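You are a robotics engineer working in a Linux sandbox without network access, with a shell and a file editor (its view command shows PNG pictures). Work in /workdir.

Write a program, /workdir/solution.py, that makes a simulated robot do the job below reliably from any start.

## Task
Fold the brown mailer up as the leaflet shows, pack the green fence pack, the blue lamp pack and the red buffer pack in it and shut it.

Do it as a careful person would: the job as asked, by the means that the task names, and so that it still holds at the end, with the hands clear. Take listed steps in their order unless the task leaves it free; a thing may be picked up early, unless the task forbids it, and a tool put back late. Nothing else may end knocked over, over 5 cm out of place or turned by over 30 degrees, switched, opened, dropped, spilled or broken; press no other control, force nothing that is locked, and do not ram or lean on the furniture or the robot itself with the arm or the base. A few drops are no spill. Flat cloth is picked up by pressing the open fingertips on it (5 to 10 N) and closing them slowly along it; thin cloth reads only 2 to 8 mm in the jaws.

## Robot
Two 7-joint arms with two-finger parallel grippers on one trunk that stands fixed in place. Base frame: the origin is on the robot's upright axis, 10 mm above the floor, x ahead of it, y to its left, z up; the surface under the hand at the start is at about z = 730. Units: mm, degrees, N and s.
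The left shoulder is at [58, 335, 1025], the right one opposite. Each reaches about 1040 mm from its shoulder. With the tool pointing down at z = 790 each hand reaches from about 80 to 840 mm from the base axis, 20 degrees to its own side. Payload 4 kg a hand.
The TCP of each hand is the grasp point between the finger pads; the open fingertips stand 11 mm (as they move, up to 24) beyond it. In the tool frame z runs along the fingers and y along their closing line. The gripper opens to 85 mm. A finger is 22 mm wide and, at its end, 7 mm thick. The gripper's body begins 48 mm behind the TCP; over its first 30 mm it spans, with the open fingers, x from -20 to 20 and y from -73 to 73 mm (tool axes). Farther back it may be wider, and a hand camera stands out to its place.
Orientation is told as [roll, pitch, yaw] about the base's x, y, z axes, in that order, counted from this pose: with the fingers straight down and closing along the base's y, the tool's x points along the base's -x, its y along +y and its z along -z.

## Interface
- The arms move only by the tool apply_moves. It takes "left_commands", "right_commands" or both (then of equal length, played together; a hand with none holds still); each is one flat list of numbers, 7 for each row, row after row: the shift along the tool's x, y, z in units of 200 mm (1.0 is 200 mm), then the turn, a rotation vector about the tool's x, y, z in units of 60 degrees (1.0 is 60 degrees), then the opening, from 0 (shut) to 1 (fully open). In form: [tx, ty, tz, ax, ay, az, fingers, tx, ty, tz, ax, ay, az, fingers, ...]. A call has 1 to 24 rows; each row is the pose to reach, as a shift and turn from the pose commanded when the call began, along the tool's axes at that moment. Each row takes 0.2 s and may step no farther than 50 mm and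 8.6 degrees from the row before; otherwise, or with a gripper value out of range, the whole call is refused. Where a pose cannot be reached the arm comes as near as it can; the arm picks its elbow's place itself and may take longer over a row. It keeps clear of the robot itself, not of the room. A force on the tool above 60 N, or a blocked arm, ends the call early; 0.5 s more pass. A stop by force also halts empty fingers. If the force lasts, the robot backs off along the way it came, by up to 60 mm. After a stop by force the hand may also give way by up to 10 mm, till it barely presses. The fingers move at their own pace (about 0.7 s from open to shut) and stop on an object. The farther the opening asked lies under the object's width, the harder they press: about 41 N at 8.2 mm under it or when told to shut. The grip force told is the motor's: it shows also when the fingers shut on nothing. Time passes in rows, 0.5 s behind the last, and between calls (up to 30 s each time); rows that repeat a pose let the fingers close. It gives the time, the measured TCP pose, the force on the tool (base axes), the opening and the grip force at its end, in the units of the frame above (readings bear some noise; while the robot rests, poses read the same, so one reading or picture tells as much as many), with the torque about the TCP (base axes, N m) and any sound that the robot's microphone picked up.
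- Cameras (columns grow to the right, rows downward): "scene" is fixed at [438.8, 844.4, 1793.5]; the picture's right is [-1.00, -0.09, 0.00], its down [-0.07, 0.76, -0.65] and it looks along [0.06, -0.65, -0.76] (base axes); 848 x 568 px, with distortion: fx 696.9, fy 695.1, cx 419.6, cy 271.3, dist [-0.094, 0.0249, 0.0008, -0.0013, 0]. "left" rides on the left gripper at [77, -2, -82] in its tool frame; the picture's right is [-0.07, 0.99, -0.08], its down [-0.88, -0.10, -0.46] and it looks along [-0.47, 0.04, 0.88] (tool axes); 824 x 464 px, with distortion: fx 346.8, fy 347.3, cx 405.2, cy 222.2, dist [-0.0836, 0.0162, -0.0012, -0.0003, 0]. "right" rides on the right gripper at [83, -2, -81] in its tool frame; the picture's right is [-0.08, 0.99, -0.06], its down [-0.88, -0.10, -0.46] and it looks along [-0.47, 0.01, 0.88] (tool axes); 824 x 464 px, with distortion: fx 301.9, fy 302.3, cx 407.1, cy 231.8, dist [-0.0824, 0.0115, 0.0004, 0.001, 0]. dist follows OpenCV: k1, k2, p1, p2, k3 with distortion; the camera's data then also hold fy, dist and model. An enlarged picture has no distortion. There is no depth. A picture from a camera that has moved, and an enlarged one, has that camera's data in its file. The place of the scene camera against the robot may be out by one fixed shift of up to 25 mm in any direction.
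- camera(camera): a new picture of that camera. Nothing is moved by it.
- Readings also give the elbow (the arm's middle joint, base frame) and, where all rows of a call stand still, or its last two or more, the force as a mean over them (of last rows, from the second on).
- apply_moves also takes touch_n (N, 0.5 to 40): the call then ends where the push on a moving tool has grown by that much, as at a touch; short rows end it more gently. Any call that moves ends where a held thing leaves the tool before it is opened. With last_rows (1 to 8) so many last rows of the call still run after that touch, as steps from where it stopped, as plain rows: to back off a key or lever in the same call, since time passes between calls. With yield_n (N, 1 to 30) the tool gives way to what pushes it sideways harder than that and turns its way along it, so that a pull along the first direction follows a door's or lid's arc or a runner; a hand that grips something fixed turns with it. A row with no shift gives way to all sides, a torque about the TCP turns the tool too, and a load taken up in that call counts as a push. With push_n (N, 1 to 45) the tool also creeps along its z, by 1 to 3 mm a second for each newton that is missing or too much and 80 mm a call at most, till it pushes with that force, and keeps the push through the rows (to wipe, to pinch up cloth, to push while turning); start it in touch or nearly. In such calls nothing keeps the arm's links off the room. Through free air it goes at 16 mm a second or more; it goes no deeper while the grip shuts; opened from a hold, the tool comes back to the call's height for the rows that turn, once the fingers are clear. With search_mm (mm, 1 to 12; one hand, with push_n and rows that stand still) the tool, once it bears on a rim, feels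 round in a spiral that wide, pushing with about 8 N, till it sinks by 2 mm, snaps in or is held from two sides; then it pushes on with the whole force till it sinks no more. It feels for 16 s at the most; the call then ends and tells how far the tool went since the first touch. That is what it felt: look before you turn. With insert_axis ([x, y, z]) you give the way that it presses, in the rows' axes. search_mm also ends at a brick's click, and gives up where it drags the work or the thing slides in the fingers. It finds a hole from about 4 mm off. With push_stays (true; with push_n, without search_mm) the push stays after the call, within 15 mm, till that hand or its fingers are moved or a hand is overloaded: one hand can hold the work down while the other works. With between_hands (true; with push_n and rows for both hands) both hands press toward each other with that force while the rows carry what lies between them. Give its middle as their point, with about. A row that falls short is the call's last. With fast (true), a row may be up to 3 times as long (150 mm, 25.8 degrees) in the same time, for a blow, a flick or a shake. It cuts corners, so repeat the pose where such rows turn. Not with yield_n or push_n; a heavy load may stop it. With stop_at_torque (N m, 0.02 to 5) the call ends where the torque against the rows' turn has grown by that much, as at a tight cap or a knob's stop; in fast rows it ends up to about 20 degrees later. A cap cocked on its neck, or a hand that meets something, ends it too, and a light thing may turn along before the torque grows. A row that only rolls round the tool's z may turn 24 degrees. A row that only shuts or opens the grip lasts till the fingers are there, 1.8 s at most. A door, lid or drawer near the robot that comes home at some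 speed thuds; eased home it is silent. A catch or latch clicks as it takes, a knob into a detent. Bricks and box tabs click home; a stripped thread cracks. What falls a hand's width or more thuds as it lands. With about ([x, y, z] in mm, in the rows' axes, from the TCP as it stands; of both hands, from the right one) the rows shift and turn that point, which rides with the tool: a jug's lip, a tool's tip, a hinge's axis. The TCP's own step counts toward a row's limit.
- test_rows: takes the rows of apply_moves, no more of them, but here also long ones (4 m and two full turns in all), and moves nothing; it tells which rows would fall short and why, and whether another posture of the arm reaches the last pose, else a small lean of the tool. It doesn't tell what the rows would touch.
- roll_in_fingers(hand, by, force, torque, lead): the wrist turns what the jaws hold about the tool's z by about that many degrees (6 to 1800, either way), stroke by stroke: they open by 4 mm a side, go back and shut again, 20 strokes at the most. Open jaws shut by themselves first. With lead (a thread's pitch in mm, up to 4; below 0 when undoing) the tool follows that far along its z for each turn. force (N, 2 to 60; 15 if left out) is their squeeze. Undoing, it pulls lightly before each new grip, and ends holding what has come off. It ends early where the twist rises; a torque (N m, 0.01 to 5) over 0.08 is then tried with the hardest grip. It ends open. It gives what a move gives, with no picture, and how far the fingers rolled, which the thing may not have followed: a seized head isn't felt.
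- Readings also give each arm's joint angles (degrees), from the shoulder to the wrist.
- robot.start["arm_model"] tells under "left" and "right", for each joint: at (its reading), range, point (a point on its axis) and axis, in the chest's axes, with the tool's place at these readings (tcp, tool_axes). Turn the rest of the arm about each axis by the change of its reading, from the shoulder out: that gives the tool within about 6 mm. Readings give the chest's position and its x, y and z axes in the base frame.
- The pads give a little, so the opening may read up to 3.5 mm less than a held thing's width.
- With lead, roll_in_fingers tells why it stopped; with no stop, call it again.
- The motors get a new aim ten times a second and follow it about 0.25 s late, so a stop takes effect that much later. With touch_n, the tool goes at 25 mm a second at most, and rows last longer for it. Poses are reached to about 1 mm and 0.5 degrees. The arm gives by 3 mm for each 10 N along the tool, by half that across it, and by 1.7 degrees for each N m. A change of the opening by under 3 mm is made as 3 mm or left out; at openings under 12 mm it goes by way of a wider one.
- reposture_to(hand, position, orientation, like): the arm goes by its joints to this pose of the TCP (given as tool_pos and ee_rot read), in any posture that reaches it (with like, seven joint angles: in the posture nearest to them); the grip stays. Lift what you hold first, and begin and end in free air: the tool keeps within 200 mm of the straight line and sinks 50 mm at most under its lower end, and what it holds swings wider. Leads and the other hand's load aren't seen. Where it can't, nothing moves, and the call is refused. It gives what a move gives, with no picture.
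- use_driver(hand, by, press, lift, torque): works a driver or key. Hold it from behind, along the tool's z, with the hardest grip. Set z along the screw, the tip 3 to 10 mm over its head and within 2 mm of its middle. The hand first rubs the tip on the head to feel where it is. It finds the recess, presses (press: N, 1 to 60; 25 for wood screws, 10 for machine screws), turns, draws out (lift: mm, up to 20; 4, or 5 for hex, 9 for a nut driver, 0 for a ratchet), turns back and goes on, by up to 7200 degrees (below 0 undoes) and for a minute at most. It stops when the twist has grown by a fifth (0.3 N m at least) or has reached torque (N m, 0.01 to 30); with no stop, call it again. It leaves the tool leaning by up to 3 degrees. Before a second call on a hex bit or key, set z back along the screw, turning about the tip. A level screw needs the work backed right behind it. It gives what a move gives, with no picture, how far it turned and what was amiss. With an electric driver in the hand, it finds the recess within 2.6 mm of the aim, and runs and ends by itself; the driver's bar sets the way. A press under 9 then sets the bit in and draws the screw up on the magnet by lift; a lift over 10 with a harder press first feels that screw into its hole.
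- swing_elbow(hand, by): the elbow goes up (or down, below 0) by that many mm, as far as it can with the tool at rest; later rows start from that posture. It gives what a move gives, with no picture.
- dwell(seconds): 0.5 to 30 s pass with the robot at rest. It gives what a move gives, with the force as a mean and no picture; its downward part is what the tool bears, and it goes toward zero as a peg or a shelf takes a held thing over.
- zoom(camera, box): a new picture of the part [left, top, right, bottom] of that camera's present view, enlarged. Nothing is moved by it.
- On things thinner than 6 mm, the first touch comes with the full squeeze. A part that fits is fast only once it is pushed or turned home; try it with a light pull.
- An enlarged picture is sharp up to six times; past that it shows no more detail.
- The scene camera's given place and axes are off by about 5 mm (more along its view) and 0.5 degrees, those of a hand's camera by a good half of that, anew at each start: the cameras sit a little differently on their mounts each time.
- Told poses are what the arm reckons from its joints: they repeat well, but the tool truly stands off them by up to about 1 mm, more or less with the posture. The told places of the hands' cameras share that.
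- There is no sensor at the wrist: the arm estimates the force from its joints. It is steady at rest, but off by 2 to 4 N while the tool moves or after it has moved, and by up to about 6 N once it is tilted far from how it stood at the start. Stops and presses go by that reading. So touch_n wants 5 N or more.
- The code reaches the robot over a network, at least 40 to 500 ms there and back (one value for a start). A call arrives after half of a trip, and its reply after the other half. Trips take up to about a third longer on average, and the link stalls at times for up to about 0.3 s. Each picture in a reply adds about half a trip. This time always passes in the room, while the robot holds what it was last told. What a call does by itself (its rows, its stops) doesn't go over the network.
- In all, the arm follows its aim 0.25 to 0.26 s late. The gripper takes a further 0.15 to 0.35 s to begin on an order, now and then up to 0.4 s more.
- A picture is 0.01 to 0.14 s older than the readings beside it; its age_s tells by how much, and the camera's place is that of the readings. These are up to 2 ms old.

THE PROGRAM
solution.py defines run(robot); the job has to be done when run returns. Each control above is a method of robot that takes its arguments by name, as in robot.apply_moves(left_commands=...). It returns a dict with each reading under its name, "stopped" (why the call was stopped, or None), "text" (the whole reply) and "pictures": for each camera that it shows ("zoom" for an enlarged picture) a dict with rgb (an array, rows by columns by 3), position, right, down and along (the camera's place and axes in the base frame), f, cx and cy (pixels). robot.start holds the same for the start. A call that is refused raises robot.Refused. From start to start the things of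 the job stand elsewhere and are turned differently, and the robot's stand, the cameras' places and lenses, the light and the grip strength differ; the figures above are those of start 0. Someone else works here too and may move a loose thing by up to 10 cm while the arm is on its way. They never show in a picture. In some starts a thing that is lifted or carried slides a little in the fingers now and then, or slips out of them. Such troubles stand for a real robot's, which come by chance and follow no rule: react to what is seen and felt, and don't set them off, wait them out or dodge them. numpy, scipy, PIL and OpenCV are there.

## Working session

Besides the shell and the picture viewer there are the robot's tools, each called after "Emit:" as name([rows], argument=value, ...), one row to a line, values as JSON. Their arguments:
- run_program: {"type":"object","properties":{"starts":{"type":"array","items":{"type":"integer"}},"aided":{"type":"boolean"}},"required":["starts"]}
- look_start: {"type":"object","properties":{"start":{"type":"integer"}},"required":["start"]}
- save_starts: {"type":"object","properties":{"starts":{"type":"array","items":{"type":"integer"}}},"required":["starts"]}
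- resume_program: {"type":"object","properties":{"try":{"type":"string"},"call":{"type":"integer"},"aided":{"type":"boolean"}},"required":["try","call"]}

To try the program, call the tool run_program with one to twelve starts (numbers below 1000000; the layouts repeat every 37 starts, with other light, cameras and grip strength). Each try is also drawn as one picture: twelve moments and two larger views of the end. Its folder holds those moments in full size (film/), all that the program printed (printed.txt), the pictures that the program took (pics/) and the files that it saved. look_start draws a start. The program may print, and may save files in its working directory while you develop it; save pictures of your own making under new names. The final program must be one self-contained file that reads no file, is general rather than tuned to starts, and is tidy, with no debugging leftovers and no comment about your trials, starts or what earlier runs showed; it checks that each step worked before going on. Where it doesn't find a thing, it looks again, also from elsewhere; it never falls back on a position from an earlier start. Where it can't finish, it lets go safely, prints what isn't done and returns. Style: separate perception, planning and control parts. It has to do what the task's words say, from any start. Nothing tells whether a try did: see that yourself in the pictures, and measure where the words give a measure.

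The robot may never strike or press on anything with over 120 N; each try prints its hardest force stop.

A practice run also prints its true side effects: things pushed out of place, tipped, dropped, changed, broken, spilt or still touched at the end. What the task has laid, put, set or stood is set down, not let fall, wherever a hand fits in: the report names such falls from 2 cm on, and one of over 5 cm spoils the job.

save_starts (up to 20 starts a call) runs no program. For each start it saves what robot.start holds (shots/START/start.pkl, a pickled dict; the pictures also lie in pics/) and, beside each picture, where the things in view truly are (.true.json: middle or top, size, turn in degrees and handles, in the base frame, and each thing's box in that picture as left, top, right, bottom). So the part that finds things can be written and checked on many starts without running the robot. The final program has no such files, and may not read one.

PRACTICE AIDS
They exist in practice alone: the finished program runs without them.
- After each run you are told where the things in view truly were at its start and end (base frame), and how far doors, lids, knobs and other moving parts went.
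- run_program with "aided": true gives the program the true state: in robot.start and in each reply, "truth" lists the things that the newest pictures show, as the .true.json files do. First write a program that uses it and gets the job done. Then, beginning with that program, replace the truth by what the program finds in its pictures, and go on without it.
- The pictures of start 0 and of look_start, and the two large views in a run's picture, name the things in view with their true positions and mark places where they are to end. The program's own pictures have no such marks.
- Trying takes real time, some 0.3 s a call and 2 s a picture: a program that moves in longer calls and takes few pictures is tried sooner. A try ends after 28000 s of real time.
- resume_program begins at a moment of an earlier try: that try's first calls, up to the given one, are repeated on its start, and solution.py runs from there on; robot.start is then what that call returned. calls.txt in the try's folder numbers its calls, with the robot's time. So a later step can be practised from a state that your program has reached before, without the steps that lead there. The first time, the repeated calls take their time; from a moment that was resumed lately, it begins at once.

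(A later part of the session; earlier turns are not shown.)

```bash
cd /workdir && ls && cat src/00_head.py
```

```text
dev
pics
runs
shots
solution.py
src
start0
tmp
"""Fold a roll-end mailer from its flat blank, put three packs in it and shut it.

The file has five parts: geometry, perception, planning, control and the job itself.
Lengths are in mm, angles in degrees and forces in N.

The mailer's frame has its origin on the table under the middle of the floor panel, with u along
the front wall (to the right), v toward the lid and z up.  A side is -1 (left) or +1 (right).
"""
from collections import namedtuple
from functools import lru_cache

import cv2
import numpy as np
from scipy.spatial.transform import Rotation

# ======================================================================================
# Geometry
# ======================================================================================

U, V, Z = np.eye(3)
SIDES = (-1, 1)
HAND = {-1: "left", 1: "right"}
WALLS = {"front": -1, "back": 1}
OPEN = 85.0           # full opening of the jaws

CARD = 3.0            # thickness of the card
WALL_TOP = 7.2        # width of the strip on top of a side wall
EAR_INSET = 3.3       # from the side crease in to the ears' creases
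WING_INSET = 11.3     # from the side crease in to the wings' creases
LID_SHORT = 3.7       # the lid is this much shorter than the floor is wide
TUCK_SHORT = 6.3      # the tuck flap is this much shorter than the walls are high
EAR_SHORT = 4.3       # an ear ends this far from the middle of its side


def sin(degrees):
    return np.sin(np.radians(degrees))


def cos(degrees):
    return np.cos(np.radians(degrees))


def unit(vector):
    return np.asarray(vector, float) / np.linalg.norm(vector)


def rot(axis, degrees):
    """Rotation matrix about a unit axis."""
    return cv2.Rodrigues(np.asarray(axis, float) * np.radians(degrees))[0]


def turn_of(matrix):
    """Rotation vector of a matrix, in degrees."""
    return Rotation.from_matrix(matrix).as_rotvec(degrees=True)


def tip_length(gap):
    """How far the fingertips stand beyond the TCP at this opening."""
    return np.sqrt(57.15 ** 2 - (0.4875 * gap - 4.9) ** 2) - 32.94


# A hand's TCP, its axes, its opening and the force that its fingertips are to exert there.
Pose = namedtuple("Pose", "p R gap push", defaults=(np.zeros(3),))
Panel = namedtuple("Panel", "parent hinge axis outline")


@lru_cache(maxsize=8)
def blank_panels(length, width, height):
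    """The convex panels of the flat blank by name, each after the one it hangs on."""
    a, b, h = length / 2, width / 2, height
    panels = {}

    def add(name, parent, hinge, outward, sideways, corners):
        hinge = np.array([*hinge, CARD / 2])
        outline = np.array([hinge + out * outward + across * sideways for out, across in corners])
        panels[name] = Panel(parent, hinge, np.cross(outward, Z), outline)

    def mirrored(*corners):
        return list(corners) + [(out, -across) for out, across in reversed(corners)]

    wall, lid, deep = a - EAR_INSET, a - WING_INSET, width - LID_SHORT
    tuck, ear, wing = h - TUCK_SHORT, b - EAR_SHORT, h - 9
    add("floor", None, (0, -b), V, U, mirrored((0, a), (width, a)))
    add("front", "floor", (0, -b), -V, U, mirrored((0, wall), (h - 0.5, wall)))
    add("back", "floor", (0, b), V, U, mirrored((0, wall), (h, wall)))
    add("lid", "back", (0, b + h), V, U, mirrored((0, lid), (deep, lid)))
    add("tuck", "lid", (0, b + h + deep), V, U,
        mirrored((0, lid - 4.2), (tuck - 16.5, lid - 4.9), (tuck - 5, lid - 9.9), (tuck, lid - 21.4)))
    for k, side in HAND.items():
        for name, s in WALLS.items():
            add(f"{side} {name} ear", name, (k * wall, s * b), k * U, s * V,
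                [(0, 2), (ear, 2), (ear, h - 18.3), (0.56 * ear, h - 4.6), (0, h - 2.3)])
        add(f"{side} outer", "floor", (k * a, 0), k * U, V, mirrored((0, b + 1.4), (h, b + 1.4)))
        add(f"{side} top", f"{side} outer", (k * (a + h), 0), k * U, V, mirrored((0, b + 1.4), (WALL_TOP, b + 1.4)))
        add(f"{side} inner", f"{side} top", (k * (a + h + WALL_TOP), 0), k * U, V,
            mirrored((0, b - 2.8), (h - 2.3, b - 5.8)))
        add(f"{side} wing", "lid", (k * lid, b + h), k * U, V,
            [(0, 2.4), (0.3 * wing, 0.045 * width), (0.65 * wing, 0.18 * width), (wing, 0.43 * width),
             (wing, 0.74 * width), (0, deep - 5.6)])
    return panels


def flat_mailer(**values):
    """A mailer's state: its place (x, y, z, yaw), its size (L, W, H) and each crease's angle."""
    return {**dict.fromkeys(blank_panels(values["L"], values["W"], values["H"]), 0.0), **values}


def posed_panels(state):
    """The outline and the normal of each panel in the base frame."""
    placed = {None: (rot(Z, state["yaw"]), np.array([state["x"], state["y"], state["z"]]))}
    posed = {}
    for name, panel in blank_panels(state["L"], state["W"], state["H"]).items():
        turn, shift = placed[panel.parent]
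        if state[name]:
            fold = rot(panel.axis, state[name])
            turn, shift = turn @ fold, shift + turn @ (panel.hinge - fold @ panel.hinge)
        placed[name] = turn, shift
        posed[name] = panel.outline @ turn.T + shift, turn[:, 2]
    return posed
```

```bash
cd /workdir && cat src/10_perception.py
```

```text
# ======================================================================================
# Perception
# ======================================================================================

COARSE = 4            # the overlap search works on pictures shrunk by this factor


def chroma(rgb):
    """Warmth (red over blue) and greenness of each pixel, neither of which depends on shade."""
    red, green, blue = np.moveaxis(np.log(rgb + 4), -1, 0)
    return np.stack([red - blue, green - (red + blue) / 2], -1)


def colour_cast(rgb):
    """The commonest chroma in a wide view, which is that of the grey table and room."""
    smooth = cv2.GaussianBlur(rgb.astype(np.float32), (0, 0), 1.5)
    values = chroma(smooth)[(smooth.min(2) > 50) & (smooth.max(2) < 245)]
    edges = np.linspace(-0.3, 0.3, 61)
    counts = cv2.GaussianBlur(np.histogram2d(*values.T, bins=[edges, edges])[0], (0, 0), 1.5)
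    counts *= np.exp(-(edges[:-1, None] / 0.2) ** 2)
    return edges[list(np.unravel_index(counts.argmax(), counts.shape))] + 0.005


def sample(image, pixels):
    """Bilinear samples of an image at a two-dimensional array of pixels; zero outside it."""
    pixels = pixels.astype(np.float32)
    return cv2.remap(image, pixels[..., 0], pixels[..., 1], cv2.INTER_LINEAR)


def mount_keys(hand):
    """Names, in a state, of the shift and turn that correct a hand camera's given place."""
    return [f"{hand} camera {part}" for part in ("x", "y", "z", "rx", "ry", "rz")]


class View:
    """A hand camera's picture, with the parts of it that show card."""

    def __init__(self, hand, picture, cast, tool):
        self.hand = hand
        self.origin = np.array(picture["position"], float)
        self.axes = np.array([picture["right"], picture["down"], picture["along"]], float).T
        self.focal = np.array([picture["f"], picture.get("fy", picture["f"])])
        self.centre = np.array([picture["cx"], picture["cy"]])
        self.dist = np.array(picture.get("dist", np.zeros(5)), float)
        self.rgb = picture["rgb"].astype(np.float32)
        smooth = cv2.GaussianBlur(self.rgb, (0, 0), 1.0)
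        self.warm, self.green = np.moveaxis(chroma(smooth) - cast.astype(np.float32), -1, 0)
        brown = np.abs(self.green - 0.04 * self.warm) < 0.05 + 0.15 * self.warm
        self.card = (np.clip(self.warm / 0.15 - 0.4, 0, 1) * brown).astype(np.float32)
        self.redness = self.rgb[..., 0] - np.float32(np.exp(cast[0])) * self.rgb[..., 2]
        self.clear = self.clear_of_fingers(tool)
        self.votes = cv2.resize((2 * self.card - 1) * self.clear, None, fx=1 / COARSE, fy=1 / COARSE,
                                interpolation=cv2.INTER_AREA)

    def clear_of_fingers(self, tool):
        rows, columns = self.card.shape
        grid = np.stack(np.meshgrid(np.arange(2, columns, 4), np.arange(2, rows, 4)), -1)
        start, rays = self.rays(grid.reshape(-1, 2), {})
        start, rays = (start - tool.p) @ tool.R, rays @ tool.R
        hidden = np.zeros(len(rays), bool)
        for x in (-13, -5, 5, 13, 22):
            _, y, z = (start + rays * (x - start[0]) / np.minimum(rays[:, :1], -1e-6)).T
            back, out = tip_length(tool.gap) - z, np.abs(y) - tool.gap / 2
            hidden |= (back > (35 if x > 13 else -3)) & (out > np.minimum(-3, 33 - back)) & (out < 14 + 0.4 * back)
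        clear = (~hidden).reshape(grid.shape[:2]).astype(np.float32)
        return cv2.resize(clear, (columns, rows), interpolation=cv2.INTER_NEAREST)

    def place(self, state):
        mount = np.array([state.get(key, 0.0) for key in mount_keys(self.hand)])
        return self.origin + self.axes @ mount[:3], self.axes @ rot(mount[3:], 1)

    def project(self, points, state):
        origin, axes = self.place(state)
        local = (points - origin) @ axes
        x, y = np.moveaxis(local[..., :2] / np.maximum(local[..., 2:], 10), -1, 0)
        k1, k2, p1, p2, k3 = self.dist
        r2 = np.minimum(x * x + y * y, 4)
        radial = 1 + r2 * (k1 + r2 * (k2 + r2 * k3)) + 2 * (p1 * y + p2 * x)
        return self.centre + self.focal * np.stack([x * radial + p2 * r2, y * radial + p1 * r2], -1)

    def rays(self, pixels, state):
        origin, axes = self.place(state)
        flat = (np.asarray(pixels, float) - self.centre) / self.focal
        flat = cv2.undistortPoints(flat[:, None], np.eye(3), self.dist)[:, 0]
        return origin, np.c_[flat, np.ones(len(flat))] @ axes.T

    def on_level(self, pixels, z, state):
        """Where the rays of these pixels meet the level plane at height z."""
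        origin, rays = self.rays(pixels, state)
        return origin + rays * (z - origin[2]) / np.minimum(rays[:, 2:], -1e-3)


def slab_corners(view, posed):
    """Corners of all panels as slabs: the face that the camera sees and the lit part of the cut edge."""
    corners = []
    for outline, normal in posed.values():
        toward = normal * np.sign((view.origin - outline[0]) @ normal)
        corners += [outline + toward * CARD / 2, outline + toward * CARD * 0.2]
    return np.concatenate(corners)


def panel_hulls(view, state, posed):
    """Pixels of the slabs' corners and, for each panel, the indices of those that outline it."""
    pixels = view.project(slab_corners(view, posed), state)
    hulls, first = [], 0
    for outline, _ in posed.values():
        own = pixels[first:first + 2 * len(outline)].astype(np.float32)
        hulls.append(first + cv2.convexHull(own, returnPoints=False).ravel())
        first += len(own)
    return pixels, hulls


def overlap(state, views):
    """Card pixels less other pixels that the mailer would cover in this state."""
    posed, total = posed_panels(state), 0.0
    for view in views:
        pixels, hulls = panel_hulls(view, state, posed)
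        pixels = np.round(((pixels + 0.5) / COARSE - 0.5) * 16).astype(np.int32)
        mask = np.zeros(view.votes.shape, np.uint8)
        for hull in hulls:
            cv2.fillConvexPoly(mask, pixels[hull], 1, shift=4)
        total += view.votes[mask > 0].sum()
    return total


def climb(state, views, steps, levels=4):
    """Coarse pattern search for the best overlap; steps gives the first stride of each free value."""
    best = overlap(state, views)
    for level in range(levels):
        for _ in range(12):
            before = best
            for key, step in steps.items():
                for sign in SIDES:
                    trial = {**state, key: state[key] + sign * step / 2 ** level}
                    score = overlap(trial, views)
                    if score > best:
                        state, best = trial, score
                        break
            if best == before:
                break
    return state


Edges = namedtuple("Edges", "panel first second share pixel normal")


def visible_edges(view, state, against_card=False):
    """Points along the panels' outlines that stand against the room, or also against farther card."""
    posed = posed_panels(state)
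    pixels, hulls = panel_hulls(view, state, posed)
    first, second = np.concatenate(hulls), np.concatenate([np.roll(hull, -1) for hull in hulls])
    owner = np.repeat(np.arange(len(hulls)), [len(hull) for hull in hulls])
    along = pixels[second] - pixels[first]
    length = np.linalg.norm(along, axis=1) + 1e-9
    normal = along[:, ::-1] * [1, -1] / length[:, None]
    counts = np.minimum(length // 5, 60).astype(int)
    edge = np.repeat(np.arange(len(first)), counts)
    share = np.concatenate([(np.arange(count) + 0.5) / max(count, 1) for count in counts])[:, None]
    edges = Edges(owner[edge], first[edge], second[edge], share, pixels[first[edge]] + share * along[edge], normal[edge])

    starts = np.searchsorted(owner, np.arange(len(hulls)))
    covered = np.zeros((len(edge), len(hulls)), bool)
    for out in (1.5, 5):
        beyond = (edges.pixel + out * edges.normal) @ normal.T - (pixels[first] * normal).sum(1)
        covered |= np.maximum.reduceat(beyond, starts, axis=1) < 0
    if against_card:
        sight = edge_points(view, posed, edges) - view.origin
        distance = np.linalg.norm(sight, axis=1)
        for index, (outline, facing) in enumerate(posed.values()):
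            reach = (outline[0] - view.origin) @ facing / (sight @ facing + 1e-9)
            covered[:, index] &= (reach - 1) * distance < 8
    keep = ~covered.any(1) & (sample(view.clear, edges.pixel[None])[0] > 0.99)
    return Edges(*(field[keep] for field in edges))


def edge_points(view, posed, edges):
    corners = slab_corners(view, posed)
    return corners[edges.first] * (1 - edges.share) + corners[edges.second] * edges.share


def edge_offsets(view, edges, reach):
    """How many pixels outward of each point the card really ends; NaN where no end is found."""
    if not len(edges.pixel):
        return np.zeros(0)
    steps = np.arange(-reach - 4, reach + 5)
    lines = edges.pixel[:, None] + steps[:, None] * edges.normal[:, None]
    card, clear, redness = (np.lib.stride_tricks.sliding_window_view(sample(image, lines), 9, axis=1)
                            for image in (view.card, view.clear, view.redness))
    drop = (card[..., :4].mean(2) - card[..., 5:].mean(2)) * (clear.min(2) > 0.99)
    rows, best = np.arange(len(lines)), (drop - 0.25 * np.abs(steps[4:-4]) / (reach + 4)).argmax(1)
    profile = redness[rows, best]
    inside, outside = profile[:, :2].mean(1), profile[:, -2:].mean(1)
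    filled = (profile[:, 2:-2].sum(1) - 5 * outside) / np.maximum(inside - outside, 1)
    found = (drop[rows, best] > 0.55) & (np.abs(filled - 2.5) < 2.5)
    return np.where(found, best - reach + filled - 2.5, np.nan)


def refine(state, views, spreads, prior=None, reaches=(10, 5, 3, 3)):
    """Fit the values named in spreads to the card's outline; a spread is how far its value may be off."""
    keys, spread = list(spreads), np.array(list(spreads.values()), float)
    expected = np.array([(prior or state)[key] for key in keys])
    for reach in reaches:
        matches = []
        for view in views:
            edges = visible_edges(view, state)
            matches.append((view, edges, edge_offsets(view, edges, reach)))

        def misfit(trial):
            posed = posed_panels(trial)
            errors = np.concatenate([
                ((view.project(edge_points(view, posed, edges), trial) - edges.pixel) * edges.normal).sum(1) - offsets
                for view, edges, offsets in matches])
            return errors[np.isfinite(errors)]

        errors = misfit(state)
        slopes = np.stack([(misfit({**state, key: state[key] + 0.01}) - errors) / 0.01 for key in keys], 1)
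        values, change = np.array([state[key] for key in keys]), np.zeros(len(keys))
        for scale in np.geomspace(reach / 2, max(reach / 8, 0.6), 5):
            weighted = slopes.T / (1 + ((errors + slopes @ change) / scale) ** 2)
            change = np.linalg.solve(weighted @ slopes + np.diag(4 / spread ** 2),
                                     4 * (expected - values) / spread ** 2 - weighted @ errors)
        state = {**state, **dict(zip(keys, values + change))}
    return state


def support(state, views, panels=None):
    """The share of the outline (of these panels) at which the pictures really show the card's end."""
    names, hits = np.array(list(posed_panels(state))), []
    for view in views:
        edges = visible_edges(view, state)
        close = np.abs(edge_offsets(view, edges, 3)) < 2.5
        hits += list(close if panels is None else close[np.isin(names[edges.panel], panels)])
    return sum(hits) / (len(hits) + 1)


def find_blank(state, views):
    """Rough place of the flat blank from nothing but its height and about its size."""
    seeds = []
    for view in views:
        count, labels, stats, _ = cv2.connectedComponentsWithStats((view.votes > 0.5).astype(np.uint8))
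        for label in 1 + np.argsort(-stats[1:count, cv2.CC_STAT_AREA])[:2]:
            pixels = (np.argwhere(labels == label)[:, ::-1] + 0.5) * COARSE
            middle = np.percentile(view.on_level(pixels, state["z"], state), [3, 97], axis=0).mean(0)
            for yaw in range(-180, 180, 20):
                x, y, _ = middle - rot(Z, yaw) @ V * 80
                seeds.append({**state, "x": x, "y": y, "yaw": yaw})
    seeds.sort(key=lambda seed: -overlap(seed, views))
    found = [climb(seed, views, {"x": 32, "y": 32, "yaw": 12}, levels=3) for seed in seeds[:8]]
    return max(found, key=lambda one: overlap(one, views), default=None)
```

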